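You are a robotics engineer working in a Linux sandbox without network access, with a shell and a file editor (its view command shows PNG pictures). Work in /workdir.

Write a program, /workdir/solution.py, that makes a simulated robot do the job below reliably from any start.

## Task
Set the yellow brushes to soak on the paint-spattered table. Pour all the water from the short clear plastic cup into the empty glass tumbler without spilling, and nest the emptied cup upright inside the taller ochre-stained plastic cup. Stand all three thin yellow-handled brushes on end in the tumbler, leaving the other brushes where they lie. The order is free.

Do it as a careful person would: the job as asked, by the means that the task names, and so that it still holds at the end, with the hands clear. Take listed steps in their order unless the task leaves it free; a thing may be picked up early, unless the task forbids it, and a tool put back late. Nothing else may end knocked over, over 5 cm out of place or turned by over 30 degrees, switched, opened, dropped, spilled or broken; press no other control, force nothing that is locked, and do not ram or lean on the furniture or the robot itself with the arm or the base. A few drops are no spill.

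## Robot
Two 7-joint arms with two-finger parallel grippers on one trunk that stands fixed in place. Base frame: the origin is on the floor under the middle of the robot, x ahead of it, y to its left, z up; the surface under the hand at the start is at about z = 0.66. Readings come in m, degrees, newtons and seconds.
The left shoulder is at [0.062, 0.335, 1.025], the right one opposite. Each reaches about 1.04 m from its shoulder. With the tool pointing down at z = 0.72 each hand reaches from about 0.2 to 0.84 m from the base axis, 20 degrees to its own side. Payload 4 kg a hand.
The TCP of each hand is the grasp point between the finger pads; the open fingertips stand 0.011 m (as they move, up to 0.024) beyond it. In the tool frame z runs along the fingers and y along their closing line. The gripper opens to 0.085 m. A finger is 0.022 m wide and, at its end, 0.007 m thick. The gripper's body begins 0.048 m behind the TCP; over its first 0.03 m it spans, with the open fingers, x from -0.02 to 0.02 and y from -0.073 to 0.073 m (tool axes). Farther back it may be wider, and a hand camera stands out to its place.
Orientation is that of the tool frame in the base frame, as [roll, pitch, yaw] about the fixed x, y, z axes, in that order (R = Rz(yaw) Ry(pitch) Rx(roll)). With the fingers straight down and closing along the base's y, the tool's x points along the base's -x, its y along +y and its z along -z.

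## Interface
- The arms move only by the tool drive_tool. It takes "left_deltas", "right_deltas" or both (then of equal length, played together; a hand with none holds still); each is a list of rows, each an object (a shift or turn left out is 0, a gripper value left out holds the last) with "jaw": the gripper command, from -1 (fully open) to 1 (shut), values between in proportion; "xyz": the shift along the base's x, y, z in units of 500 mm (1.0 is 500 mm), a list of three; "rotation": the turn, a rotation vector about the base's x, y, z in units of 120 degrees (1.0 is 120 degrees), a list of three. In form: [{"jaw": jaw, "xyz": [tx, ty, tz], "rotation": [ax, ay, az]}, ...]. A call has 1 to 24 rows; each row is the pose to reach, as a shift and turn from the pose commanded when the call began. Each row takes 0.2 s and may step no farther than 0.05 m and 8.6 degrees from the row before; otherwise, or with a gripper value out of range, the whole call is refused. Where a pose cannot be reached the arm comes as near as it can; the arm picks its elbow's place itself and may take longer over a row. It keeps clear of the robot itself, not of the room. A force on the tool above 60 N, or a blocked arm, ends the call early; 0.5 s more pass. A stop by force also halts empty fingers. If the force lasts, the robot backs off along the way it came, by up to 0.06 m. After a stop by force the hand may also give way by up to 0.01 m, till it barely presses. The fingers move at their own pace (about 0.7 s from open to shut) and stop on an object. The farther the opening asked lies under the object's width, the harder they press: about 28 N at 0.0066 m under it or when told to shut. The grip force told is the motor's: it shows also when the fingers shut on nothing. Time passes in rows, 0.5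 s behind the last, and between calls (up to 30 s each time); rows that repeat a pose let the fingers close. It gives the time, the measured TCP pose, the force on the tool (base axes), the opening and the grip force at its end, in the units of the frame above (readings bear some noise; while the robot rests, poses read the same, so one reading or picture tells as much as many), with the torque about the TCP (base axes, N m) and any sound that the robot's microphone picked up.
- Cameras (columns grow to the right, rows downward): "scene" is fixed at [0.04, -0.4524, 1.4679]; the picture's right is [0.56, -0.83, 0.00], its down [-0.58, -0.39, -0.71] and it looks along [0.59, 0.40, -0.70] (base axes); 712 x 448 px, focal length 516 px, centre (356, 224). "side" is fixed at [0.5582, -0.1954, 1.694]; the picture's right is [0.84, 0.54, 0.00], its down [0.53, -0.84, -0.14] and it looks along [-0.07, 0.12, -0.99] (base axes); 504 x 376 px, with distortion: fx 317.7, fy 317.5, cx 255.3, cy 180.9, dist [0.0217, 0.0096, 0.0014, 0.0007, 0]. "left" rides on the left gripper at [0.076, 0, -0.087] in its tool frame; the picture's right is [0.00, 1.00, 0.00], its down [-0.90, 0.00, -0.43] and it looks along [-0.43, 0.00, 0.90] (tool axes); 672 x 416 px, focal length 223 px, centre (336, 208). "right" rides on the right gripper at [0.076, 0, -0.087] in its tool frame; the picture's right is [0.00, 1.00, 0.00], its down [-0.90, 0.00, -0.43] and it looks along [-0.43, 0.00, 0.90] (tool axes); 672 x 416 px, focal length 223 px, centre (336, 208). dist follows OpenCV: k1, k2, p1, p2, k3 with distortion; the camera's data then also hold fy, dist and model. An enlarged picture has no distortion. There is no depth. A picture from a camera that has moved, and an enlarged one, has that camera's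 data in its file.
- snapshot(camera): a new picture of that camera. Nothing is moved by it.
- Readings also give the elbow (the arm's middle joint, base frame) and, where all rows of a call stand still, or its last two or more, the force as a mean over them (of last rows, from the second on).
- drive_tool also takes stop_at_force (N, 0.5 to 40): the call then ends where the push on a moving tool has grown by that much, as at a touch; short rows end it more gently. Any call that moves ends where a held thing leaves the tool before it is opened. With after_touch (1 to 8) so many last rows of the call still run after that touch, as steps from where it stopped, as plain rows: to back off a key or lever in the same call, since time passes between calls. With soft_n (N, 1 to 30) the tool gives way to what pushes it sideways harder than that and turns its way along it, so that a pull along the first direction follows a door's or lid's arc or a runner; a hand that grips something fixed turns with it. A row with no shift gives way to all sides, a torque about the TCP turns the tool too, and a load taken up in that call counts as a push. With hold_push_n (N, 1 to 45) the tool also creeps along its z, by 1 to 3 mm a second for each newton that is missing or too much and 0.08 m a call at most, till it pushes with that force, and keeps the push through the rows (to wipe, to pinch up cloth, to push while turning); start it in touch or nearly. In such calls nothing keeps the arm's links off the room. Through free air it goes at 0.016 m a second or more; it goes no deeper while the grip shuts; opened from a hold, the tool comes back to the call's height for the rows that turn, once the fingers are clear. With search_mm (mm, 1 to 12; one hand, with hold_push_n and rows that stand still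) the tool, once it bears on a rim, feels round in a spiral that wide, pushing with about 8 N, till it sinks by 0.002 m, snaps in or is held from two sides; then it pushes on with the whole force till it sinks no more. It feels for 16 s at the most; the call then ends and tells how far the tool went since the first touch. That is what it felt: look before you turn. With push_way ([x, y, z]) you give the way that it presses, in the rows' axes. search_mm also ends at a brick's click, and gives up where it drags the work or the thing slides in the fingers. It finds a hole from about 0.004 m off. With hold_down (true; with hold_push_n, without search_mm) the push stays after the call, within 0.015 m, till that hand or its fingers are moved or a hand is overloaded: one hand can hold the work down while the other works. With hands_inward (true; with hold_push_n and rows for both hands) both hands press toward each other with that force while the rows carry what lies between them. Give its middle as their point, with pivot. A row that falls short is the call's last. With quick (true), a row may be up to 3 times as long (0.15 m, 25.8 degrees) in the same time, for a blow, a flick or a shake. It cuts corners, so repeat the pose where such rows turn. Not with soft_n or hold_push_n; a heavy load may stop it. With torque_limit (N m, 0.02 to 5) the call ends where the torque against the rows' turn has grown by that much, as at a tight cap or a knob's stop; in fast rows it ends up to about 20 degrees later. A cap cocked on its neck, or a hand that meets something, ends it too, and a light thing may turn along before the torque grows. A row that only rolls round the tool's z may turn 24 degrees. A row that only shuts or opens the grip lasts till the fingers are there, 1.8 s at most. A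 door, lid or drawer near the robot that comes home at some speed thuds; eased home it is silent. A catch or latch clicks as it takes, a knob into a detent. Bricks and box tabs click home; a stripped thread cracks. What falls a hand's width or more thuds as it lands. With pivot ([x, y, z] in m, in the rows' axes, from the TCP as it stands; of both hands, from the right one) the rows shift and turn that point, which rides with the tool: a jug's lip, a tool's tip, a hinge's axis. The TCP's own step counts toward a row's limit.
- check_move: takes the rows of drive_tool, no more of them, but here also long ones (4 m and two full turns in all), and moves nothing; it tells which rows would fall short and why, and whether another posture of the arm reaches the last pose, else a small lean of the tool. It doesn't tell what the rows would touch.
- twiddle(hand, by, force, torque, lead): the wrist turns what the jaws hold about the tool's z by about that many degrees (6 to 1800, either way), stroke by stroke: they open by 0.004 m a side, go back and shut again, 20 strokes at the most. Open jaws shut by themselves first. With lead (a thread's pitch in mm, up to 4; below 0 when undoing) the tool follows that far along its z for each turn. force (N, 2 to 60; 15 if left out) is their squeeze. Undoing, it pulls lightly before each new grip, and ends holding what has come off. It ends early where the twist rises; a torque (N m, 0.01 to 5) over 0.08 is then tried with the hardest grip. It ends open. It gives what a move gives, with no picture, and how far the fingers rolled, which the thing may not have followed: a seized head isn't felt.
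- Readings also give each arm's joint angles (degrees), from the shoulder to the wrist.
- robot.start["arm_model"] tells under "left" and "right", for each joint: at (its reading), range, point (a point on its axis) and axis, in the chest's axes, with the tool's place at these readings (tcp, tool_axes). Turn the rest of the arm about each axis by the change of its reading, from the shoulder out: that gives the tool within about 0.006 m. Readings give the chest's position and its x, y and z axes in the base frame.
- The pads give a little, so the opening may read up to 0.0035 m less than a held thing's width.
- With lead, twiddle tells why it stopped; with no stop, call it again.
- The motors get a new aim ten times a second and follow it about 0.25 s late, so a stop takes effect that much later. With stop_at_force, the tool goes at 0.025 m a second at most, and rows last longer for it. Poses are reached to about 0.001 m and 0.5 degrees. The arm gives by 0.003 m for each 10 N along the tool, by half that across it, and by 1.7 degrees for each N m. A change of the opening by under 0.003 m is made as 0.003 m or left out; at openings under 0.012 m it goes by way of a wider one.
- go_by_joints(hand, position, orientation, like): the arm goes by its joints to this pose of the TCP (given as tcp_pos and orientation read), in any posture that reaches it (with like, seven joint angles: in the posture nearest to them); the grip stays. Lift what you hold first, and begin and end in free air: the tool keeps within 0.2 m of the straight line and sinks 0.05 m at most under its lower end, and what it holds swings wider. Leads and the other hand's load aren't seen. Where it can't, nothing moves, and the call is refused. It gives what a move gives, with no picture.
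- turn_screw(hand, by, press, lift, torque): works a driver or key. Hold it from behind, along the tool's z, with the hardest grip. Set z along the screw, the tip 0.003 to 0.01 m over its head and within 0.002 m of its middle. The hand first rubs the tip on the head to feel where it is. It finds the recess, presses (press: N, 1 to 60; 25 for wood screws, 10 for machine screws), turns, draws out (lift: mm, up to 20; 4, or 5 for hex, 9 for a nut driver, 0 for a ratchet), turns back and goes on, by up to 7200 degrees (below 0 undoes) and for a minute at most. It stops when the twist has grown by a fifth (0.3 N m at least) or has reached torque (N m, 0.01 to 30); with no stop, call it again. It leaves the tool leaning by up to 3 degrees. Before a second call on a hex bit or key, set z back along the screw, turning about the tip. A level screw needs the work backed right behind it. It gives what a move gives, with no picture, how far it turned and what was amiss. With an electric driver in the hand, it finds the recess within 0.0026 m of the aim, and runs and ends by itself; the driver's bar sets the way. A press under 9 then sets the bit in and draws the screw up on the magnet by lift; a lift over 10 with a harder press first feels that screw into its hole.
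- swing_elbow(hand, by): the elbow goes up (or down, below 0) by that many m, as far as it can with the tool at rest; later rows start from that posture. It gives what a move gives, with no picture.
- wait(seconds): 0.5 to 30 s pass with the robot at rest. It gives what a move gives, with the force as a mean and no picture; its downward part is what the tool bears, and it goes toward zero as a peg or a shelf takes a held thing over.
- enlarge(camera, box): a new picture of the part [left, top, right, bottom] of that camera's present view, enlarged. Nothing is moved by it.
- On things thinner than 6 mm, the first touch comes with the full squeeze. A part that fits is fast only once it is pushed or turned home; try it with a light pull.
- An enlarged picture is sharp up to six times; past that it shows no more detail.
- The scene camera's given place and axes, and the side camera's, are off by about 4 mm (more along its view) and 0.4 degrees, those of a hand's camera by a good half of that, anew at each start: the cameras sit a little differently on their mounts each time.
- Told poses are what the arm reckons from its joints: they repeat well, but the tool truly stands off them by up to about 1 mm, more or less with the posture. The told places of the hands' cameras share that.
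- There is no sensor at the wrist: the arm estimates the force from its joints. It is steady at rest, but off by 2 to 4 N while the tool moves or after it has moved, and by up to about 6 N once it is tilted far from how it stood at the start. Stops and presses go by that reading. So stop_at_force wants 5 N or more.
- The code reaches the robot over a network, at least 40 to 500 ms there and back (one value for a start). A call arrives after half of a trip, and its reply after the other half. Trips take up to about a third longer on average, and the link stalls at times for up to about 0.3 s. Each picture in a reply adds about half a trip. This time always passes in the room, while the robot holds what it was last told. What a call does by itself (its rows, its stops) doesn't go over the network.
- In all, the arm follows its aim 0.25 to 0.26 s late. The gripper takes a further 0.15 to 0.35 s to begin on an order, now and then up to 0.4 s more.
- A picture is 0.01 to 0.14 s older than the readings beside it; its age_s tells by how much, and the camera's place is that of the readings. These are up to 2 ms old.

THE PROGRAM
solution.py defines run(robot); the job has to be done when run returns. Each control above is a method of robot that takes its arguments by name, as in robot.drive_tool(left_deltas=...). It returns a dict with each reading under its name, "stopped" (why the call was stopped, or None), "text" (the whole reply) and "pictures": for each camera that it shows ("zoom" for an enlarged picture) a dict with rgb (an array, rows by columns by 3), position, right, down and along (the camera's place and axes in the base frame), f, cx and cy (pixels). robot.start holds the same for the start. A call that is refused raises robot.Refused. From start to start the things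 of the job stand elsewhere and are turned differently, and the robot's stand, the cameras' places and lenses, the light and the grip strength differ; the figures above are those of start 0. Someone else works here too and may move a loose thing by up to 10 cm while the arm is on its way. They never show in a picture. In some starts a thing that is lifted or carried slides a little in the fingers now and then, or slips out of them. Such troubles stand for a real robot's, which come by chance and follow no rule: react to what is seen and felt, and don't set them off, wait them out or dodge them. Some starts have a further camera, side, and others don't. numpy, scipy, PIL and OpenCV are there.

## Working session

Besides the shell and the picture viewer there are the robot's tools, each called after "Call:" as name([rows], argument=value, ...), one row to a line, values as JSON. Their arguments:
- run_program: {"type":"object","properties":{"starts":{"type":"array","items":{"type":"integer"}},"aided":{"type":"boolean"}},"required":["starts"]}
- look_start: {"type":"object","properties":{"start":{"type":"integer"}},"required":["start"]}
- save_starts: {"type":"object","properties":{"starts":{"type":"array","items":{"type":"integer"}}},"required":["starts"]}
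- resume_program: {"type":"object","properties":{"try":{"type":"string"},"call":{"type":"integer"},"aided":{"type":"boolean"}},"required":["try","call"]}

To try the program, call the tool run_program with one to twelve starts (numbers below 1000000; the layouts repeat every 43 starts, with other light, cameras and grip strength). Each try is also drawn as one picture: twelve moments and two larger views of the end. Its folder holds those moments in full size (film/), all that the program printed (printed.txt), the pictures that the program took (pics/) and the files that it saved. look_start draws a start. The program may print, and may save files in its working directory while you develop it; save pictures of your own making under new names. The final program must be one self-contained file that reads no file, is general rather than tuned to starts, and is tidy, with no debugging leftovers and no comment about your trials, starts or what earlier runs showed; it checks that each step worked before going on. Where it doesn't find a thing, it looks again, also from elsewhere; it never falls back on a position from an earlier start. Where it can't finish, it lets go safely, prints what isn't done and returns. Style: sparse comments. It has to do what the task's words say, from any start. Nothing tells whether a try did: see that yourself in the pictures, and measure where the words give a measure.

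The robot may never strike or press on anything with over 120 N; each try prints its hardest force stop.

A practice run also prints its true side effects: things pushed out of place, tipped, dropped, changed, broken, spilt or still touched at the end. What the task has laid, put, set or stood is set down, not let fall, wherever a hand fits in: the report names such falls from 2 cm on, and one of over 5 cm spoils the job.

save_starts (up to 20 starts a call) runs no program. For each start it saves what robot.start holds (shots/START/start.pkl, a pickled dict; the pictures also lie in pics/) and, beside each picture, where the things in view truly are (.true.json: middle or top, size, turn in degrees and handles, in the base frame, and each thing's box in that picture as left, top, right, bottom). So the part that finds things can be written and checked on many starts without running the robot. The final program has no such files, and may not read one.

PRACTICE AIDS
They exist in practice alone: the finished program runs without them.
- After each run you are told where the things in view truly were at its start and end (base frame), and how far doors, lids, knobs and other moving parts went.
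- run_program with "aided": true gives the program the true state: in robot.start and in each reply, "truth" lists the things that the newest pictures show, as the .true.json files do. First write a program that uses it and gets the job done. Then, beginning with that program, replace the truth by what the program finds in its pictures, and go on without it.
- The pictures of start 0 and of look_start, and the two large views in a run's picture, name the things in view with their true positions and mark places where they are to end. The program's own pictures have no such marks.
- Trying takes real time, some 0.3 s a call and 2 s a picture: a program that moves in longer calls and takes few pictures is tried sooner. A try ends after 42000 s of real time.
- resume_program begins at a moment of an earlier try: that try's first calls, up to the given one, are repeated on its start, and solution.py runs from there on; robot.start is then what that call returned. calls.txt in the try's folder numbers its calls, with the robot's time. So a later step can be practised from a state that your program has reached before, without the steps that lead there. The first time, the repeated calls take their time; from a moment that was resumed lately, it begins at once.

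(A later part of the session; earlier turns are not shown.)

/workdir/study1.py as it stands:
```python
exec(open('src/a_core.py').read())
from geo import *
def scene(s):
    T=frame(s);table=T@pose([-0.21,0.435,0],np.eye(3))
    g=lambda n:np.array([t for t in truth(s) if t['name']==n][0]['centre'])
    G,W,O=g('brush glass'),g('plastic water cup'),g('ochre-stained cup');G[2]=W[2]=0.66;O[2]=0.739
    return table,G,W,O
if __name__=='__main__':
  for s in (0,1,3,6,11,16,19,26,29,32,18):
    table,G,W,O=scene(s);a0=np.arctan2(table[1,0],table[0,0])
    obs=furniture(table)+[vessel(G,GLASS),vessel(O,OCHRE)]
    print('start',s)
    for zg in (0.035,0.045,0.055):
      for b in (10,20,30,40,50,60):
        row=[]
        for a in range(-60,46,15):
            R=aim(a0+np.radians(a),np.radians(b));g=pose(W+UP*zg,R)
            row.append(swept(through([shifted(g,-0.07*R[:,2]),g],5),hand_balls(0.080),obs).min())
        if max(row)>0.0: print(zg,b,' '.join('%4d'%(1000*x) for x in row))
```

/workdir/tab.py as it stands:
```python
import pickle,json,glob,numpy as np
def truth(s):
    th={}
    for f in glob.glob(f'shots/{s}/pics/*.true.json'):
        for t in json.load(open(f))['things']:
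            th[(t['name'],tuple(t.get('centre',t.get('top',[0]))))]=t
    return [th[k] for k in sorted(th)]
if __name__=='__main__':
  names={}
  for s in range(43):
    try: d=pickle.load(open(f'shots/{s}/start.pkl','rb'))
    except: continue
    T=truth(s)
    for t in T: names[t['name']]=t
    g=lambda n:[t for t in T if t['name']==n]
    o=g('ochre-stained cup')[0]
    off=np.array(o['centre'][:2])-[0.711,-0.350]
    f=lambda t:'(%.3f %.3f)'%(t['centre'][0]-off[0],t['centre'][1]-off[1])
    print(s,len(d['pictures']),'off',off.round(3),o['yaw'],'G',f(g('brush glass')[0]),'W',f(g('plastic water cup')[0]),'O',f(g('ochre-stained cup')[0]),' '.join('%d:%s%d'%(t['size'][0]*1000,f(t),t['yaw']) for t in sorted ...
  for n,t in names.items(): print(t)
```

```bash
cd /workdir && cat src/b_hand.py src/c_plan.py
```

```text
# ---------------------------------------------------------------- moving

LINK_RADII = np.array([0.07, 0.07, 0.075, 0.08, 0.09, 0.075, 0.07, 0.07, 0.07])
SEED_RANGE = np.radians([[-50, 20, -60, 70, -110, -90, -170], [30, 55, 30, 120, 110, 90, 170]])
NO_BALLS = np.zeros((0, 4))


class Hand:
    """One arm: its readings, its plans and its moves."""

    def __init__(self, robot, name):
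        self.robot, self.name = robot, name
        self.arm = Arm(robot.start, name)
        self.random = np.random.default_rng(1)
        self.load = NO_BALLS
        self.read(robot.start)

    def read(self, reply):
        self.reply = reply
        self.q = np.radians(reply[self.name + "_joint angles"])
        axes = Rotation.from_euler("xyz", reply[self.name + "_orientation"], degrees=True).as_matrix()
        self.pose = pose(reply[self.name + "_tcp_pos"], axes)
        self.opening = reply[self.name + "_grip_width"]
        return reply["stopped"]

    def picture(self, box=None):
        if box is None:
            return self.robot.snapshot(camera=self.name)["pictures"][self.name]
        return self.robot.enlarge(camera=self.name, box=box)["pictures"]["zoom"]

    def body(self):
        """This arm as obstacles for the other one."""
        _, shoulder, _, elbow, _, wrist, _ = self.arm.forward(self.q)[1]
        flange, tcp = carry(self.pose, np.array([[0.02, 0, -0.15], [0, 0, -0.04]]))
        return [rod(shoulder, elbow, 0.08), rod(elbow, wrist, 0.08), rod(wrist, flange, 0.08), rod(flange, tcp, 0.1)]

    def room(self, q, balls, obstacles):
        """Clearance of the hand and the links in these postures."""
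        return np.minimum(swept(self.arm.forward(q)[0], balls, obstacles),
                          clearance(self.arm.links(q), LINK_RADII, obstacles))

    def rate(self, q, paths, obstacles):
        """Follows each path from its posture. Gives the postures and a cost, infinite where it can't be done."""
        postures, reached = self.arm.follow(q, paths)
        slack = self.arm.slack(postures).min(1)
        free = clearance(self.arm.links(postures), LINK_RADII, obstacles).min(1)
        travel = np.abs(np.diff(postures, axis=1)).sum(1).max(1)
        cost = 4 * np.maximum(0, 0.4 - slack) + 25 * np.maximum(0, 0.05 - free) + 0.1 * travel
        return postures, np.where(reached & (slack > 0.09) & (free > 0), cost, np.inf)

    def options(self, paths, costs, obstacles, seeds=8):
        """Ways to follow the tool paths, as (path number, postures), the cheapest first."""
        if not len(paths):
            return []
        index = np.repeat(np.arange(len(paths)), seeds)
        q = self.random.uniform(*SEED_RANGE, (len(index), 7))
        toward = paths[index, 0, :2, 3] - self.arm.points[0, :2]
        q[:, 0] += np.arctan2(toward[:, 1], toward[:, 0])
        q[::seeds] = self.q
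        q = (self.arm.solve(q, paths[index, 0], 25) + np.pi) % (2 * np.pi) - np.pi
        points = self.arm.forward(q)[1]
        usable = (self.arm.slack(q) > 0.09) & (points[:, 3, 2] > points[:, 1, 2] + 0.1) & (q[:, 1] > 0)
        index, q = index[usable], q[usable]
        if not len(index):
            return []
        postures, cost = self.rate(q, paths[index], obstacles)
        cost = cost + np.asarray(costs)[index] + np.abs(q - self.q) @ [0.2, 0.2, 0.2, 0.1, 0.2, 0.2, 0.03]
        return [(index[k], postures[k]) for k in np.argsort(cost) if np.isfinite(cost[k])]

    def route(self, goal, obstacles):
        """Postures to pass on the way to the goal posture, or None."""
        balls = np.vstack([hand_balls(self.opening), self.load])
        need = min(0.025, self.room(np.array([self.q, goal]), balls, obstacles).min() - 0.002)
        t = np.linspace(0, 1, 20)[:, None]
        for count, spread in ((1, 0), (150, 0.2), (300, 0.4), (500, 0.6)):
            via = self.q + self.random.uniform(0.2, 0.8, (count, 1)) * (goal - self.q)
            via = (via + spread * self.random.normal(size=(count, 7)))[:, None]
            q = np.concatenate([self.q + t * (via - self.q), via + t * (goal - via)], 1)
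            good = (self.room(q, balls, obstacles).min(1) > need) & (self.arm.slack(via[:, 0]) > 0.03)
            if good.any():
                tcp = self.arm.forward(q)[0][..., :3, 3]
                length = np.linalg.norm(np.diff(tcp, axis=1), axis=-1).sum(1)
                length += 0.1 * np.linalg.norm(np.diff(q, axis=1), axis=-1).sum(1)
                return [via[np.argmin(np.where(good, length, np.inf)), 0], goal] if spread else [goal]
        return None

    def travel(self, route):
        """Goes by the joints, in hops short enough to keep to the planned line. Tells whether it got there."""
        for goal in route:
            start = self.q
            hops = int(np.ceil((np.abs(goal - start) / [0.6, 0.6, 0.6, 0.6, 0.8, 0.8, 1.5]).max()))
            for k in range(1, hops + 1):
                q = start + (goal - start) * k / hops
                tool = self.arm.forward(q)[0]
                try:
                    stop = self.read(self.robot.go_by_joints(
                        hand=self.name, position=tool[:3, 3].tolist(), like=np.degrees(q).tolist(),
                        orientation=Rotation.from_matrix(tool[:3, :3]).as_euler("xyz", degrees=True).tolist()))
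                except self.robot.Refused as e:
                    say('REFUSED',self.name,e,np.degrees(self.q).round(),np.degrees(q).round(),[np.degrees(h.q).round() for h in HANDS])
                    return False
                if np.abs(self.q-q).max()>0.1: say('ASTRAY',self.name,np.degrees(self.q).round(),np.degrees(q).round())
                if stop:
                    raise Failed(stop)
        return True

    def begin(self, paths, costs, obstacles, seeds=8):
        """Takes the hand to the start of the best of the paths and tells which it is."""
        for index, postures in self.options(paths, costs, obstacles, seeds)[:12]:
            route = self.route(postures[0], obstacles)
            if route is not None and self.travel(route):
                return index
        raise Failed("no way for the arm")

    def send(self, poses, opening=None, **extra):
        shift, spin = gap(self.pose, poses)
        rows = [{"xyz": (s / 0.5).tolist(), "rotation": (np.degrees(w) / 120).tolist()} for s, w in zip(shift, spin)]
        if opening is not None:
            for row in rows:
                row["jaw"] = float(np.clip(1 - 2 * opening / OPEN, -1, 1))
        return self.read(self.robot.drive_tool(**{self.name + "_deltas": rows}, **extra))

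    def drive(self, path, step=0.03, spin=6.0, **extra):
        """Follows the poses with eased rows of at most step metres and spin degrees. Tells why it stopped, if it did."""
        path = np.concatenate([self.pose[None], np.reshape(path, (-1, 4, 4))])
        shifts, spins = gap(path[:-1], path[1:])
        lengths = np.maximum(np.linalg.norm(shifts, axis=1) / step, np.degrees(np.linalg.norm(spins, axis=1)) / spin)
        marks = np.r_[0, np.cumsum(lengths + 1e-9)]
        calls = int(np.ceil(marks[-1] / 21))
        for part in range(calls):
            count = int(np.ceil(marks[-1] / calls)) + 2
            pace = np.minimum(3, np.minimum(np.arange(1, count + 1), np.arange(count, 0, -1)))
            along = (part + np.cumsum(pace) / pace.sum()) * marks[-1] / calls
            k = np.clip(np.searchsorted(marks, along) - 1, 0, len(lengths) - 1)
            t = ((along - marks[k]) / np.diff(marks)[k])[:, None]
            rows = pose(path[k, :3, 3] + t * shifts[k], Rotation.from_rotvec(t * spins[k]).as_matrix() @ path[k, :3, :3])
            stop = self.send(rows, **extra)
            if stop:
                return stop
        return None

    def move(self, path, **settings):
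        stop = self.drive(path, **settings)
        if stop:
            raise Failed(stop)

    def grip(self, opening):
        self.send(np.array([self.pose] * 3), opening)
        return self.opening


def trunk(start):
    base = np.eye(4)
    shoulders = [Arm(start, name).points[1] for name in ("left", "right")]
    return ([box(base, -0.12, 0.16, -0.48, 0.48, 0, 0.75), rod(np.array([-0.045, 0, 0.7]), np.array([-0.045, 0, 1.7]), 0.05)]
            + [rod(s * [1, 1, 0], s, 0.06) for s in shoulders])


# ---------------------------------------------------------------- the cup's motions

TAPER = np.arctan((CUP[1] - CUP[0] - 0.003) / CUP[2])
LAST_TILT = np.radians(112)


def pinch(around, lean, flip, depth):
    """Tool pose, in the cup's frame, with the wall between the fingertips to that depth."""
    out = heading(around)
    along = np.cross(UP, out)
    axes = turn(along, TAPER) @ turn(out, lean) @ np.stack([along, out, -UP], 1) @ turn(UP, np.pi * flip)
    axes = axes if np.linalg.det(axes) > 0 else axes * [-1, 1, 1]
    back = tip_depth(0.005) - (depth - 0.011 * abs(np.sin(lean))) / np.cos(lean)
    return pose(CUP[2] * UP + (CUP[1] - 0.004) * out - back * axes[:, 2], axes)


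def pouring(glass, way, yaw, above, tilts):
    """Cup poses that tip it along the way while its lip stays over the tumbler's mouth."""
    axes = turn(heading(way + np.pi / 2), tilts) @ turn(UP, yaw)
    lip = CUP[1] * heading(way - yaw) + CUP[2] * UP
    rise = np.clip(0.031 / np.tan(np.minimum(tilts + TAPER, 1.5)), above, CUP[2] + 0.012)
    return pose(glass - 0.01 * heading(way) + (GLASS[2] + rise)[:, None] * UP - axes @ lip, axes)


def nesting(rim, away, yaw, depth):
    """Cup poses that bring its foot into the mouth at rim aslant, and right it as it sinks."""
    depths = np.r_[-0.09, -0.05, np.linspace(-0.022, depth, 7)]
    tilts = np.interp(depths, [-0.022, 0.012, 0.055], np.radians([30, 24, 0]))
    axes = turn(heading(away + np.pi / 2), tilts) @ turn(UP, yaw)
    feet = rim - depths[:, None] * axes[:, :, 2]
    feet[:2] = feet[2] + np.array([[0.11], [0.05]]) * heading(away) + 0.008 * UP
    return pose(feet, axes)


# ---------------------------------------------------------------- the brushes' motions

BRUSH_RADIUS = 0.003
GLASS_FLOOR = 0.009


def brush_grasp(reach, slant):
    """Tool pose, in the brush's frame, that far from its tip. That frame lies at the tip of the
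    bristles, with x along the handle and z up while the brush lies on the table."""
    axes = turn([0, 1, 0], slant) @ np.diag([1.0, -1, -1])
    lowest = tip_depth(0.005) * np.cos(slant) + 0.011 * abs(np.sin(slant))
    height = lowest - BRUSH_RADIUS + 0.0005
    return pose([reach + height * np.tan(slant), 0, height], axes)


def standing(glass, way, lean, spin):
    """Brush poses that lower its tip into the tumbler and leave it leaning along the way."""
    out = np.array([-0.003, -0.003, -0.008, -0.014, -0.019])
    heights = GLASS[2] + np.array([0.045, 0.02, -0.01, -0.05, GLASS_FLOOR + 0.005 - GLASS[2]])
    leans = np.minimum(lean, np.radians([14, 14, 14, 18, 30]))
    axes = turn(heading(way + np.pi / 2), leans) @ turn(UP, way + spin) @ turn([0, 1, 0], -np.pi / 2)
    return pose(glass + out[:, None] * heading(way) + heights[:, None] * UP, axes)


def leaning(glass, way, length):
    """The two ends of a brush at rest in the tumbler."""
    tip = glass + GLASS_FLOOR * UP - 0.025 * heading(way)
    return tip, tip + length * unit(glass + GLASS[2] * UP + 0.029 * heading(way) - tip)
```

```bash
cd /workdir && cat src/d_view.py src/e_find.py src/devlib.py
```

```text
# ---------------------------------------------------------------- pictures

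class View:
    """A picture and its camera."""

    def __init__(self, picture):
        self.rgb = np.asarray(picture["rgb"], np.float32)
        self.grey = np.log(self.rgb.mean(2) + 12)
        axes = np.array([picture[name] for name in ("right", "down", "along")]).T
        self.frame = pose(picture["position"], axes)
        self.eye = self.frame[:3, 3]
        self.focal, self.centre = picture["f"], np.array([picture["cx"], picture["cy"]])

    def pixels(self, points):
        local = (points - self.eye) @ self.frame[:3, :3]
        return self.centre + self.focal * local[..., :2] / np.maximum(local[..., 2:], 1e-3)

    def sees(self, points):
        pixels = self.pixels(points)
        return ((pixels > 0) & (pixels < self.grey.shape[::-1])).all(-1)

    def sample(self, image, points):
        return lookup(image, self.pixels(points))

    def tracer(self, point):
        """Gives a function that rates curves near the point, from 1 on a thin bright line to -1 on a dark one."""
        sigma = max(0.8, 0.0009 * self.scale(point))
        smooth = blur(self.grey, sigma)
        xx, xy, yy = (cv2.Sobel(smooth, -1, *order) * sigma ** 2 / 4 for order in ((2, 0), (1, 1), (0, 2)))
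        ridges = np.dstack([xx - yy, 2 * xy, xx + yy]) / (np.sqrt(2 * xx ** 2 + 4 * xy ** 2 + 2 * yy ** 2) + 0.03)[..., None]
        ridges[[0, -1]] = ridges[:, [0, -1]] = 0

        def rate(curves):
            pixels = self.pixels(curves).astype(np.float32)
            x, y = np.moveaxis(unit(np.roll(pixels, 1, -2) - np.roll(pixels, -1, -2)), -1, 0)
            a, b, c = np.moveaxis(lookup(ridges, pixels), -1, 0)
            return (0.7 * (a * (x * x - y * y) + b * 2 * x * y) - 0.3 * c).mean(-1)
        return rate

    def scale(self, point):
        """Pixels to a metre at that point."""
        return self.focal / max((point - self.eye) @ self.frame[:3, 2], 0.02)


def lookup(image, pixels):
    """The image's values at these pixels. Past its border the border's values go on."""
    rows = (pixels - 0.5).astype(np.float32).reshape(-1, pixels.shape[-2], 2)
    values = [cv2.remap(image, part, None, cv2.INTER_LINEAR, borderMode=cv2.BORDER_REPLICATE)
              for part in np.array_split(rows, len(rows) // 30000 + 1)]
    return np.concatenate(values).reshape(pixels.shape[:-1] + image.shape[2:])


def blur(image, sigma):
    return cv2.GaussianBlur(image, (0, 0), max(sigma, 0.1))


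def grid(frame, xs, ys, z):
    """Points (len(xs), len(ys), 3) of a level patch in that frame."""
    return carry(frame, np.stack(np.broadcast_arrays(xs[:, None], ys, z), -1))


def peak(values):
    return np.unravel_index(np.argmax(values), values.shape)


def level(point, angle):
    return pose([point[0], point[1], 0], turn(UP, angle))


def find_table(views):
    """Rough frame at the table's free corner. The top is spattered, and two views agree at its height."""
    cell = 0.004
    points = grid(np.eye(4), np.arange(0, 1.05, cell), np.arange(-0.7, 0.7, cell), TABLE_Z)
    seen = [ndimage.binary_erosion(view.sees(points), iterations=3) for view in views]
    flats = [view.sample(blur(view.grey, 0.6), points) for view in views]
    a, b = [(blur(flat, 0.8) - blur(flat, 3)) * mask for flat, mask in zip(flats, seen)]
    b = max((np.roll(b, by, (0, 1)) for by in itertools.product(range(-2, 3), repeat=2)), key=lambda c: (a * c).sum())
    agree = blur(a * b, 2.5) / np.sqrt((blur(a * a, 2.5) + 3e-4) * (blur(b * b, 2.5) + 3e-4))
    top = (agree - 0.35) * seen[0] * seen[1]
    for flat, mask in zip(flats, seen):
        busy = np.minimum(*(blur(np.abs(np.gradient(flat, axis=axis)), 1.2) for axis in (0, 1)))
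        top += (np.minimum(busy / 0.08, 1) - 0.5) * mask * np.where(seen[0] & seen[1], 0.5, 1.5)
    near = np.arange(-90, 91) * cell
    best = (-np.inf, None)
    for angle in np.radians(range(-45, 180, 2)):
        x, y = np.moveaxis(grid(level((0, 0), -angle), near, near, 0), -1, 0)[:2]
        inside, round_it = [(x > -m) & (x < 0.24) & (y < m) & (y > -0.3) for m in (0, 0.05)]
        fit = cv2.filter2D(top, -1, (2.0 * inside - round_it) / inside.sum(), borderType=cv2.BORDER_CONSTANT)
        fit[-unit(points[..., :2]) @ heading(angle + np.pi / 2)[:2] < 0.77] = -1
        best = max(best, (fit.max(), level(points[peak(fit)], angle)), key=lambda b: b[0])
    global SC;SC=best[0]
    return best[1] if best[0] > 0.2 else None


def trim_table(views, table):
    """Moves the frame onto the two straight edges at which the spatter ends."""
    across, along = np.arange(-0.045, 0.0455, 0.001), np.arange(0.015, 0.3, 0.001)
    step = np.r_[np.ones(12), np.zeros(3), -np.ones(12)] / 12
    fits = []
    for angle in np.radians(np.arange(-6, 6.1, 0.2)):
        frame = table @ level((0, 0), angle)
        ends = []
        for edge in (grid(frame, along, across, TABLE_Z), np.swapaxes(grid(frame, -across, -along, TABLE_Z), 0, 1)):
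            score = 0
            for view in views:
                slopes = np.abs(np.gradient(blur(view.sample(view.grey, edge), 0.7)))
                busy, straight = (np.minimum(slopes, 0.05) * view.sees(edge).all(1)[:, None]).mean(1)
                score = score + np.correlate(busy, step) + (straight - busy)[13:-13]
            ends.append(score)
        front, side = (across[13 + np.argmax(end)] for end in ends)
        fits.append((sum(end.max() for end in ends), frame @ level((-side, front), 0)))
    return max(fits, key=lambda fit: fit[0])[1]


# ---------------------------------------------------------------- vessels

def circle(radius, count=64):
    angles = np.arange(count) * 2 * np.pi / count
    return radius * np.c_[np.cos(angles), np.sin(angles), np.zeros(count)]


def find_rim(view, middles, radius, sign):
    """The best level rim round any of these points: its middle and its rating. The sign is 1 for a white one."""
    rate = view.tracer(middles.mean(0))
    ratings = np.concatenate([sign * rate(part[:, None] + circle(radius, 40))
                              for part in np.array_split(middles, len(middles) // 5000 + 1)])
    steps = np.arange(-3, 4) * 0.0005
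    near = (middles[np.argsort(ratings)[-30:], None] + grid(np.eye(4), steps, steps, 0).reshape(-1, 3)).reshape(-1, 3)
    ratings = sign * rate(near[:, None] + circle(radius, 96))
    return near[np.argmax(ratings)], ratings.max()


import pickle
def T_of(robot,name,cam='side',reply=None):
    r=reply or robot.snapshot(camera=cam)
    t=r['truth']; t=t['things'] if isinstance(t,dict) else t
    return [x for x in t if x['name']==name]
def true_table(robot):
    o=T_of(robot,'ochre-stained cup',reply=robot.start)[0]
    return pose([*o['centre'][:2],0],turn(UP,np.radians(o['yaw']+180)))@pose([-0.21,0.435,0],np.eye(3))
def foot(t): return np.array([*t['centre'][:2],t['foot_top_z'][0]])
LOG=[]
def things(r):
    t=r.get('truth',[]); return t['things'] if isinstance(t,dict) else t
def proj_(c,P):
    P=np.asarray(P,float)-c['position'];z=P@c['along']
    return np.stack([c['cx']+c['f']*(P@c['right'])/z,c['cy']+c['f']*(P@c['down'])/z],-1)
def cam_of(H,start):
    c=start['pictures'][H.name];T0=pose(start[H.name+'_tcp_pos'],Rotation.from_euler('xyz',start[H.name+'_orientation'],degrees=True).as_matrix())
    M=H.pose@np.linalg.inv(T0);d=dict(c);d['position']=carry(M,c['position'][None])[0]
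    for k in('right','down','along'):d[k]=M[:3,:3]@c[k]
    return d
def shot(robot,H,tag,pts=None,box=None):
    if pts is not None:
        px=proj_(cam_of(H,robot.start),pts);lo=np.clip(px.min(0),0,[640,400]);hi=np.clip(px.max(0),lo+16,[672,416])
        box=[int(lo[0]),int(lo[1]),int(hi[0]),int(hi[1])]
    r=robot.snapshot(camera=H.name) if box is None else robot.enlarge(camera=H.name,box=box)
    c=r['pictures'][H.name if box is None else 'zoom']
    LOG.append(dict(tag=tag,t=HANDS[0].reply['t'],cam={k:v for k,v in c.items() if k!='rgb'},truth=things(r),hand=H.name,poses={h.name:h.pose for h in HANDS},opening=HANDS[0].opening,box=box))
    return things(r)
def ring(p,r): return p+r*np.array([heading(a) for a in np.arange(12)*np.pi/6])
HANDS=[]

TXT=[]
def say(*a,**k): TXT.append(' '.join(str(x) for x in a).replace('np.float64',''))
```

```bash
cd /workdir && cat src/x2.py; cat lg.py ev.py t6.py
```

```text
def run(robot):
    try: job(robot)
    except Exception as e:
        import traceback;say(traceback.format_exc());print('EXC',e)
    if not (type(robot).__name__=='Mock'):pickle.dump(LOG,open('log.pkl','wb'));open('say.txt','w').write('\n'.join(TXT))
    else: print('\n'.join(TXT))
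def job(robot):
    table=true_table(robot);a0=np.arctan2(table[1,0],table[0,0])
    at=lambda *p:carry(table,np.array([p]))[0]
    W,G,O=[foot(T_of(robot,n,reply=robot.start)[0]) for n in('plastic water cup','brush glass','ochre-stained cup')]
    H,L=Hand(robot,'right'),Hand(robot,'left');HANDS[:]=[H,L]
    def get(T,n):
        t=[x for x in T if x['name']==n];return t[0] if t else None
    def cupshow(tag,held=None):
        t=get(shot(robot,H,tag,box=[190,70,482,300]),'plastic water cup')
        if t is None: say(tag,'cup unseen',H.opening);return
        e=(np.linalg.inv(H.pose)@np.r_[t['centre'],1])[:3]-(np.linalg.inv(held)@[0,0,0.039,1])[:3]
        say(tag,'t',H.reply['t'],'w',H.opening,H.reply['right_grasp_force'],'err',(e*1000).round(),'tilt',t['tilt'],flush=True)
    def wherecheck(tag,T,n,old):
        t=get(T,n)
        if t is None or t['tilt']>5:return old
        if np.linalg.norm(foot(t)[:2]-old[:2])>0.003: say('MOVED',n,'at',tag,H.reply['t'],(foot(t)-old).round(3))
        return foot(t)
    room=furniture(table)+trunk(robot.start)
    obs=room+[vessel(G,GLASS),vessel(O,OCHRE)]
    def watch(d):
        tgt=at(0.31,-0.15,0.82)
        Rs=[(aim(a0+np.radians(a),np.radians(b))@turn(UP,np.radians(c)),0.08*(b-45)+0.02*abs(a+110)) for a in(-120,-110,-100) for b in (45,50,55,60,65) for c in (0,90,270)]
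        L.begin(np.array([[pose(tgt-d*R[:,2],R)] for R,_ in Rs]),[c for _,c in Rs],obs+H.body())
    watch(0.5)
    obs+=L.body();room+=L.body()
    def survey(tag,p,tgt):
        Rs=[]
        for a in range(0,360,30):
            z=unit(at(*tgt)-at(*p));x=unit(np.cross(np.cross(z,heading(a0+np.radians(a))),z));Rs.append(np.stack([x,np.cross(z,x),z],1))
        H.begin(np.array([[pose(at(*p)-R@[0.076,0,-0.087],R)] for R in Rs]),[0]*12,obs)
        return shot(robot,H,tag)
    survey('sv1',(0.12,-0.17,1.08),(0.13,-0.17,0.66))
    shot(robot,H,'sv1a',np.array([at(x,y,0.66) for x in(-0.02,0.19) for y in(0.02,-0.35)]))
    shot(robot,H,'sv1b',np.array([at(x,y,0.66) for x in(0.15,0.36) for y in(0.02,-0.35)]))
    shot(robot,H,'sv1g',ring(at(0.31,-0.18,0.75),0.13))
    shot(robot,L,'Lg',ring(at(0.31,-0.18,0.75),0.13))
    survey('sv2',(0.3,-0.13,1.04),(0.3,-0.17,0.66))
    T=shot(robot,H,'sv2g',ring(at(0.31,-0.18,0.75),0.13))
    W=wherecheck('sv2',T,'plastic water cup',W);G=wherecheck('sv2',T,'brush glass',G)
    cb=vessel_balls(CUP);hb=hand_balls(0.006);tilts=np.linspace(0,LAST_TILT,9)
    def pours(held,cup,lead):
        out=[]
        around=np.arctan2(held[1,3],held[0,3])
        for way in a0+np.radians(range(0,360,30)):
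          for yaw in np.radians(range(-150,151,30)):
            if np.cos(around+yaw-way)>0.2: continue
            C=pouring(G,way,yaw,0.02,tilts)
            c2=min(swept(C@held,hb,obs).min(),swept(C,cb,obs).min()+0.003)
            if c2<0.008: continue
            D=np.concatenate([lead,line(lead[-1],C[0],5)])
            c3=min(swept(D@held,hb,obs).min(),swept(D[-6:],cb,obs).min()+0.003)
            if c3<0.003: continue
            out.append((np.concatenate([D,C[1:]])@held,min(c2,c3),way,yaw))
        return out
    for attempt in range(3):
        obs=room+[vessel(G,GLASS),vessel(O,OCHRE)]
        cup=pose(W,np.eye(3));paths=[];costs=[];info=[]
        up=shifted(cup,0.025*UP+0.012*table[:3,1]);high=shifted(cup,0.115*UP+0.03*table[:3,1]);lead=through([cup,up,high],2)[1:]
        for psi in np.radians(range(0,360,15)):
          for lean in np.radians((-32,32)):
            for flip in (0,1):
                held=pinch(a0+psi,lean,flip,0.02);g=cup@held
                if held[2,0]>0: continue
                P=through([shifted(g,-0.066*g[:3,2]),g],2)
                c=swept(P,hand_balls(0.024),obs).min()
                if c<0.004: continue
                for Q,c2,way,yaw in pours(held,cup,lead):
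                    paths.append(np.concatenate([P,Q]));costs.append(-60*min(c,c2,0.02)+0.2*abs(yaw));info.append((held,way,yaw,np.degrees([psi,lean,way-a0,yaw]).round(),flip,round(c,3),round(c2,3)))
        H.grip(0.024)
        k=H.begin(np.array(paths),costs,obs+[vessel(W,CUP)],4)
        P=paths[k];held,way,yaw=info[k][:3];say(len(paths),info[k][3:])
        for tag,p in (('precup',None),('nearcup',P[1]),('astride',P[2])):
            if p is not None:H.move(p,step=0.015)
            T=shot(robot,H,tag,box=[200,60,472,300])+shot(robot,L,'L'+tag,ring(at(0.31,-0.18,0.75),0.15))
            W2=wherecheck(tag,T,'plastic water cup',W);G2=wherecheck(tag,T,'brush glass',G)
            ok=np.linalg.norm(W2-W)<0.003 and np.linalg.norm(G2-G)<0.003;W,G=W2,G2
            if not ok:break
        if ok:break
        H.move(P[0])
    H.send(H.pose[None],0.0);cupshow('grip',held)
    H.move(P[3:5],step=0.015);cupshow('lift1',held)
    H.move(P[5:7],step=0.015);cupshow('lift2',held)
    G=wherecheck('lift2',LOG[-1]['truth'],'brush glass',G)
    C=pouring(G,way,yaw,0.02,np.linspace(0,LAST_TILT,29))
    H.move(C[0]@held,step=0.015);cupshow('over',held)
    T=shot(robot,H,'overg')+shot(robot,L,'Loverg',ring(G+0.1*UP,0.13))
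    G=wherecheck('over',T,'brush glass',G)
    C=pouring(G,way,yaw,0.02,np.linspace(0,LAST_TILT,29))
    for a,b in((0,8),(8,15),(15,22),(22,29)):
        H.move(C[a:b]@held,spin=3);cupshow('tilt%d'%(4*(b-1)),held)
        if b in(8,29):wherecheck('tilt',shot(robot,L,'Ltilt',ring(G+0.1*UP,0.13)),'brush glass',G)
    robot.wait(seconds=1.5)
    H.move(C[::-1]@held);cupshow('back',held)
    H.load=moved(np.linalg.inv(held),cb)
    paths=[];costs=[];info=[]
    rim=O+OCHRE[2]*UP
    for yaw in np.radians(range(0,360,5)):
        C=nesting(rim,a0+np.pi/2,yaw,CUP[2]-0.022)
        c=min(swept(C@held,hb,room).min(),swept(C,cb,room).min()+0.004)
        if c>0.002: paths.append(C@held);costs.append(-200*min(c,0.02));info.append((np.degrees(yaw).round(),round(c,3)))
    k=H.begin(np.array(paths),costs,obs);say(info[k]);P=paths[k]
    cupshow('prenest',held);T=shot(robot,L,'Lprenest',ring(rim,0.12));wherecheck('prenest',T,'ochre-stained cup',O)
    H.move(P[:3],step=0.02);cupshow('above',held);wherecheck('above',LOG[-1]['truth'],'ochre-stained cup',O)
    H.move(P[3:],step=0.008,spin=3);cupshow('in',held)
    H.grip(0.02);H.load=NO_BALLS
    H.move([shifted(P[-1],-0.04*P[-1][:3,2]),shifted(P[-1],-0.06*P[-1][:3,2]+0.06*table[:3,1])],step=0.02)
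    shot(robot,H,'nested',ring(rim,0.07));shot(robot,L,'Lnested',ring(rim,0.09))
    stood=[]
    def lying(T): return sorted([t for t in T if t['name']=='fine brush' and t['centre'][2]<0.68 and t['foot_top_z'][1]<0.69 and round(t['size'][0],3) in (0.26,0.193,0.168) and t['size'][0] not in [s[0] for s in stood]],key=lambda t:-t['size'][0])
    def bframe(t):
        d=heading(np.radians(t['yaw']));return pose(np.array(t['centre'])+d*t['size'][0]/2,turn(UP,np.radians(t['yaw'])+np.pi))
    for attempt in range(7):
        if len(stood)==3:break
        try:
            T=survey('bsv',(0.12,-0.17,1.08),(0.13,-0.17,0.66));G=wherecheck('bsv',T,'brush glass',G)
            B=lying(T);shot(robot,H,'bsva',np.array([at(x,y,0.66) for x in(-0.02,0.3) for y in(0.02,-0.3)]))
            if not B: say('none lying');break
            obs=room+[vessel(G,GLASS),vessel(O,OCHRE)]+[rod(*leaning(G,w,l),0.012) for l,w in stood]
            t=B[0];F=bframe(t);Ln=t['size'][0]
            others=[rod(*carry(bframe(o),np.array([[0,0,0],[o['size'][0],0,0]])),0.003) for o in B[1:]]
            paths=[];costs=[];info=[]
            for reach in np.arange(0.125,Ln-0.02,0.015):
                for slant in np.radians((0,-12,12)):
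                    held=brush_grasp(reach,slant);g=F@held
                    P=through([shifted(g,0.09*UP),g],3);c=swept(P,hand_balls(0.02),obs[1:]+others).min()
                    if c>0.001: paths.append(P);costs.append(-100*min(c,0.012)+10*abs(slant)+10*abs(reach-0.14));info.append((held,round(reach,3),np.degrees(slant).round(),round(c,3)))
            if abs(H.opening-0.02)>0.003:H.grip(0.02)
            k=H.begin(np.array(paths),costs,obs,12);held=info[k][0];P=paths[k];say('brush',Ln,info[k][1:],np.degrees(H.q).round())
            T=shot(robot,H,'prebrush')
            t2=[x for x in lying(T) if x['size'][0]==Ln]
            if t2 and np.abs(bframe(t2[0])-F).max()>0.02 or t2 and np.abs(bframe(t2[0])-F)[:3,3].max()>0.003: say('MOVED brush',t,t2[0]);continue
            H.move(shifted(P[-1],0.008*UP),step=0.02)
            T=shot(robot,H,'lowbrush')
            t2=[x for x in lying(T) if x['size'][0]==Ln]
            if not t2 or np.abs(bframe(t2[0])-F)[:3,3].max()>0.003: say('MOVED low');H.move(P[0]);continue
            stop=H.drive(shifted(P[-1],-0.006*UP),step=0.005,stop_at_force=5)
            say('touch',stop and stop[:60],'dz %.1f'%(1000*(H.pose[2,3]-P[-1][2,3])),H.reply['right_ft_force'])
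            H.send(H.pose[None],0.0)
            def bshow(tag):
                T=shot(robot,H,tag);t=[x for x in T if x['name']=='fine brush' and x['size'][0]==Ln]
                e=(np.linalg.inv(H.pose)@np.r_[t[0]['centre'],1])[:3]-(np.linalg.inv(held)@[Ln/2,0,0,1])[:3] if t else np.zeros(3)
                say(' ',tag,'t',H.reply['t'],'w',H.opening,H.reply['right_grasp_force'],'err',(e*1000).round(),t and (t[0]['tilt'],t[0]['foot_top_z']),flush=True)
                return np.linalg.norm(e)<0.04
            bshow('bgrip')
            stop=H.drive(P[0],step=0.02)
            if stop:say(stop)
            if not bshow("blift") and not (type(robot).__name__=='Mock'):continue
            H.load=moved(np.linalg.inv(held),rod_balls([0,0,0],[Ln,0,0],0.008,12))
            paths=[];costs=[];info=[]
            lean=np.radians(22 if not stood else 14)
            for way in a0+np.radians(range(-110,91,10)):
                if any(abs(way-w)<np.radians(28) for _,w in stood):continue
                for spin in np.radians((-40,-20,0,20,40)):
                    P=standing(G,way,lean,spin)@held;P=np.concatenate([P,shifted(P[-1],-0.05*P[-1][:3,2]+0.01*UP)[None]])
                    c=swept(P,hand_balls(0.02),obs).min()
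                    if c>0.004: paths.append(P);costs.append(-100*min(c,0.015)+abs(way-a0+0.2)+abs(spin));info.append((way,np.degrees([way-a0,spin]).round(),round(c,3)))
            try:k=H.begin(np.array(paths),costs,obs,4)
            except Failed as e: say('FAILED',e);H.load=NO_BALLS;continue
            P=paths[k];say('  stand',info[k][1:],np.degrees(H.q).round())
            ok=bshow('babove');G2=wherecheck('babove',LOG[-1]['truth'],'brush glass',G)
            shot(robot,L,'Lbabove',np.vstack([ring(G+0.1*UP,0.07),ring(G+0.4*UP,0.1)]))
            H.load=NO_BALLS
            if not ok and not (type(robot).__name__=='Mock'):continue
            P=shifted(P,G2-G);G=G2
            H.move(P[1:5],step=0.015);bshow('bin')
            shot(robot,L,'Lbin',np.vstack([ring(G,0.07),ring(G+0.28*UP,0.12)]))
            H.grip(0.02);H.move(P[5],step=0.015)
            T=shot(robot,L,'Lstood',np.vstack([ring(G,0.07),ring(G+0.28*UP,0.14)]));shot(robot,H,'stood')
            stood.append((Ln,info[k][0]))
            say('  now',[(x['size'][0],(np.array(x['centre'])-G).round(3).tolist(),x['tilt'],x['foot_top_z'][0]) for x in T if x['name']=='fine brush' and x['tilt']>20])
        except Failed as e:
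            say('FAILED',e,H.reply['t'],H.reply['text'][-200:]);H.load=NO_BALLS;shot(robot,L,'Llost',ring(G,0.2))
    obs=room+[vessel(G,GLASS),vessel(O,OCHRE)]+[rod(*leaning(G,w,l),0.012) for l,w in stood]
    survey('end',(0.12,-0.17,1.08),(0.2,-0.17,0.66));shot(robot,H,'endz',ring(G+0.15*UP,0.16))
import pickle,glob,json,numpy as np,cv2,os
def log(run):
    L=pickle.load(open(f'runs/{run}/log.pkl','rb'))
    F=[f for f in sorted(glob.glob(f'runs/{run}/pics/*.png'),key=lambda f:int(os.path.basename(f).split('_')[0])) if not os.path.basename(f).startswith('000')]
    assert len(F)==len(L),(len(F),len(L))
    for e,f in zip(L,F): e['file']=f
    return L
def cam(e):
    c=dict(e['cam']);c['rgb']=np.ascontiguousarray(cv2.imread(e['file'])[...,::-1]);return c
def moves(run):
    last={}
    for e in log(run):
        for t in e['truth']:
            if t['name'] in('fine brush','plastic water cup','brush glass','ochre-stained cup'):
                k=(t['name'],t['size'][0] if t['name']=='fine brush' else 0,t.get('id'))
                if t['name']=='fine brush' and t['size'][0] not in(0.26,0.193,0.168):continue
                if k in last and np.linalg.norm(np.array(t['centre'])-last[k][0])>0.004 and abs(t['centre'][2]-last[k][0][2])<0.002 and t['centre'][2]<0.8: print(run,k[:2],'moved between',last[k][1],'and',(e['tag'],e['t']),(np.array(t['centre'])-last[k][0]).round(3),'yaw',last[k][2],t['yaw'])
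                last[k]=(np.array(t['centre']),(e['tag'],e['t']),t['yaw'])
if __name__=='__main__':
    import sys
    for r in sys.argv[1:]:moves(r)
import numpy as np,glob,time,sys,os
for f in os.environ.get('SRC','a_core c_plan d_view e_find').split():
    if os.path.exists(f'src/{f}.py'):exec(open(f'src/{f}.py').read())
import geo,lg
from study1 import scene
from ev import *
import collections,pickle
def outline(view,P,grow):
    d=(view.eye-P);a=np.arctan2(d[1],d[0]);h=np.linspace(0.005,0.095,16)
    arc=lambda A,r,z:np.c_[r*np.cos(A),r*np.sin(A),np.full(len(A),z)]
    t=np.linspace(-1.4,1.4,14)
    rr=0.0305+0.004*h/0.1+grow
    sides=[np.c_[rr*np.cos(a+s*np.pi/2),rr*np.sin(a+s*np.pi/2),h] for s in(1,-1)]
    return np.vstack(sides+[arc(a+t,0.0305+grow,0.002),arc(a+np.pi+t,0.0345+grow,0.1)])
def feats(v,M):
    P=M.mean(0);sc=v.scale(P+0.05*UP)
    k=max(1,int(round(0.002*sc)))|1
    D=blur(cv2.erode(blur(v.grey,0.7),np.ones((k,k),np.uint8)),0.7)
    rate=v.tracer(P+0.1*UP)
    f1=-rate(M[:,None]+circle(0.0335,48)+0.1*UP)
    out=[f1]
    for g in(0.002,0.004):
        d=np.tanh((v.sample(D,M[:,None]+outline(v,P,-g-0.001))-v.sample(D,M[:,None]+outline(v,P,g-0.001)))/0.3)
        out+=[d[:,:32].mean(1),d[:,32:46].mean(1),d[:,46:].mean(1)]
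    return np.stack(out,1)
R=collections.defaultdict(list)
for run in sorted(glob.glob('runs/011_*')):
    s=int(run.split('start')[1]);L=lg.log(run[5:]);table,G,W,O=scene(s)
    for tag in 'Lg sv2g Lprecup Loverg Lbabove Lstood endz'.split():
        for e in [e for e in L if e['tag']==tag][:2]:
            v=View(lg.cam(e));a=np.arange(-0.1,0.1,0.0015);M=grid(level(G,0.3),a,a,0.66).reshape(-1,3)
            R[tag].append((s,M-G,feats(v,M).astype(np.float32)))
pickle.dump(R,open('/tmp/f.pkl','wb'))
```

```bash
cd /workdir && cat > show.py <<'E'
import sys,lg,subprocess
run=sys.argv[1];tags=sys.argv[4:];L=lg.log(run)
F=[]
for t in tags:
    n=0
    if ':' in t:t,n=t.split(':');n=int(n)
    F.append([e['file'] for e in L if e['tag']==t][n])
subprocess.run(['python3','mont.py','v/m.png',sys.argv[2],sys.argv[3]]+F)
E
cat mont.py geo.py study1.py t7.py; python3 show.py 011_start3 3 0.7 sv1 sv2g Lg precup astride grip lift1 over Loverg tilt56 tilt112 prenest
```

```text
import sys,cv2,numpy as np
def mont(files,out,cols=2,scale=1.0):
    ims=[cv2.imread(f) if isinstance(f,str) else f for f in files]
    ims=[cv2.resize(i,None,fx=scale,fy=scale,interpolation=cv2.INTER_CUBIC if scale>1 else cv2.INTER_AREA) for i in ims]
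    h=max(i.shape[0] for i in ims);w=max(i.shape[1] for i in ims)
    rows=(len(ims)+cols-1)//cols
    M=np.zeros((rows*h,cols*w,3),np.uint8)
    for k,i in enumerate(ims): M[k//cols*h:k//cols*h+i.shape[0],k%cols*w:k%cols*w+i.shape[1]]=i
    cv2.imwrite(out,M)
if __name__=='__main__':
    mont(sys.argv[4:],sys.argv[1],int(sys.argv[2]),float(sys.argv[3]))
import pickle,json,glob,numpy as np,cv2
from tab import truth
def frame(s):
    """4x4: table frame (u,v,z; origin under ochre cup) -> base"""
    o=[t for t in truth(s) if t['name']=='ochre-stained cup'][0]
    a=np.radians(o['yaw']+180)
    T=np.eye(4);T[:2,:2]=[[np.cos(a),-np.sin(a)],[np.sin(a),np.cos(a)]];T[:2,3]=o['centre'][:2]
    return T
def load(s): return pickle.load(open(f'shots/{s}/start.pkl','rb'))
def proj(c,P):
    P=np.asarray(P,float)-c['position']
    z=P@c['along'];x=P@c['right']/z;y=P@c['down']/z
    if 'dist' in c:
        k1,k2,p1,p2,k3=c['dist'];r=x*x+y*y;g=1+k1*r+k2*r*r+k3*r**3
        x,y=x*g+2*p1*x*y+p2*(r+2*x*x),y*g+p1*(r+2*y*y)+2*p2*x*y
    return np.stack([c['cx']+c['f']*x,c['cy']+c.get('fy',c['f'])*y],-1)
def ray(c,px):
    d=np.array(c['along'])+np.array(c['right'])*(px[0]-c['cx'])/c['f']+np.array(c['down'])*(px[1]-c['cy'])/c.get('fy',c['f'])
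    return d/np.linalg.norm(d)
def tb(T,P): return np.asarray(P)@T[:3,:3].T+T[:3,3]
def bt(T,P): return (np.asarray(P)-T[:3,3])@T[:3,:3]
def ortho(c,T,z,u=(-0.3,0.45),v=(-0.1,0.5),res=0.001):
    U,V=np.meshgrid(np.arange(u[0],u[1],res),np.arange(v[1],v[0],-res))
    p=proj(c,tb(T,np.stack([U,V,np.full_like(U,z)],-1))).astype(np.float32)-0.5
    return cv2.remap(c['rgb'],p[...,0],p[...,1],cv2.INTER_CUBIC)
def save(f,rgb): cv2.imwrite(f,rgb[...,::-1])
exec(open('src/a_core.py').read())
from geo import *
def scene(s):
    T=frame(s);table=T@pose([-0.21,0.435,0],np.eye(3))
    g=lambda n:np.array([t for t in truth(s) if t['name']==n][0]['centre'])
    G,W,O=g('brush glass'),g('plastic water cup'),g('ochre-stained cup');G[2]=W[2]=0.66;O[2]=0.739
    return table,G,W,O
if __name__=='__main__':
  for s in (0,1,3,6,11,16,19,26,29,32,18):
    table,G,W,O=scene(s);a0=np.arctan2(table[1,0],table[0,0])
    obs=furniture(table)+[vessel(G,GLASS),vessel(O,OCHRE)]
    print('start',s)
    for zg in (0.035,0.045,0.055):
      for b in (10,20,30,40,50,60):
        row=[]
        for a in range(-60,46,15):
            R=aim(a0+np.radians(a),np.radians(b));g=pose(W+UP*zg,R)
            row.append(swept(through([shifted(g,-0.07*R[:,2]),g],5),hand_balls(0.080),obs).min())
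        if max(row)>0.0: print(zg,b,' '.join('%4d'%(1000*x) for x in row))
import pickle,numpy as np
R=pickle.load(open('/tmp/f.pkl','rb'))
for w in([1,0,0,0,0,0,0],[0,1,0,0,0,0,0],[0,.5,.25,.25,0,0,0],[0,0,0,0,.5,.25,.25],[1,.3,.1,.1,.3,.1,.1]):
  print(w)
  for k in R:
    o=[]
    for s,M,f in R[k]:
        q=f@np.array(w);d=np.linalg.norm(M,axis=1);o.append((q[d<0.011].max(),q[d>0.02].max()))
    o=np.array(o);print('  %8s true min %.2f mean %.2f  false mean %.2f max %.2f  margin min %.2f  wins %d/%d'%(k,o[:,0].min(),o[:,0].mean(),o[:,1].mean(),o[:,1].max(),(o[:,0]-o[:,1]).min(),(o[:,0]>o[:,1]).sum(),len(o)))
```

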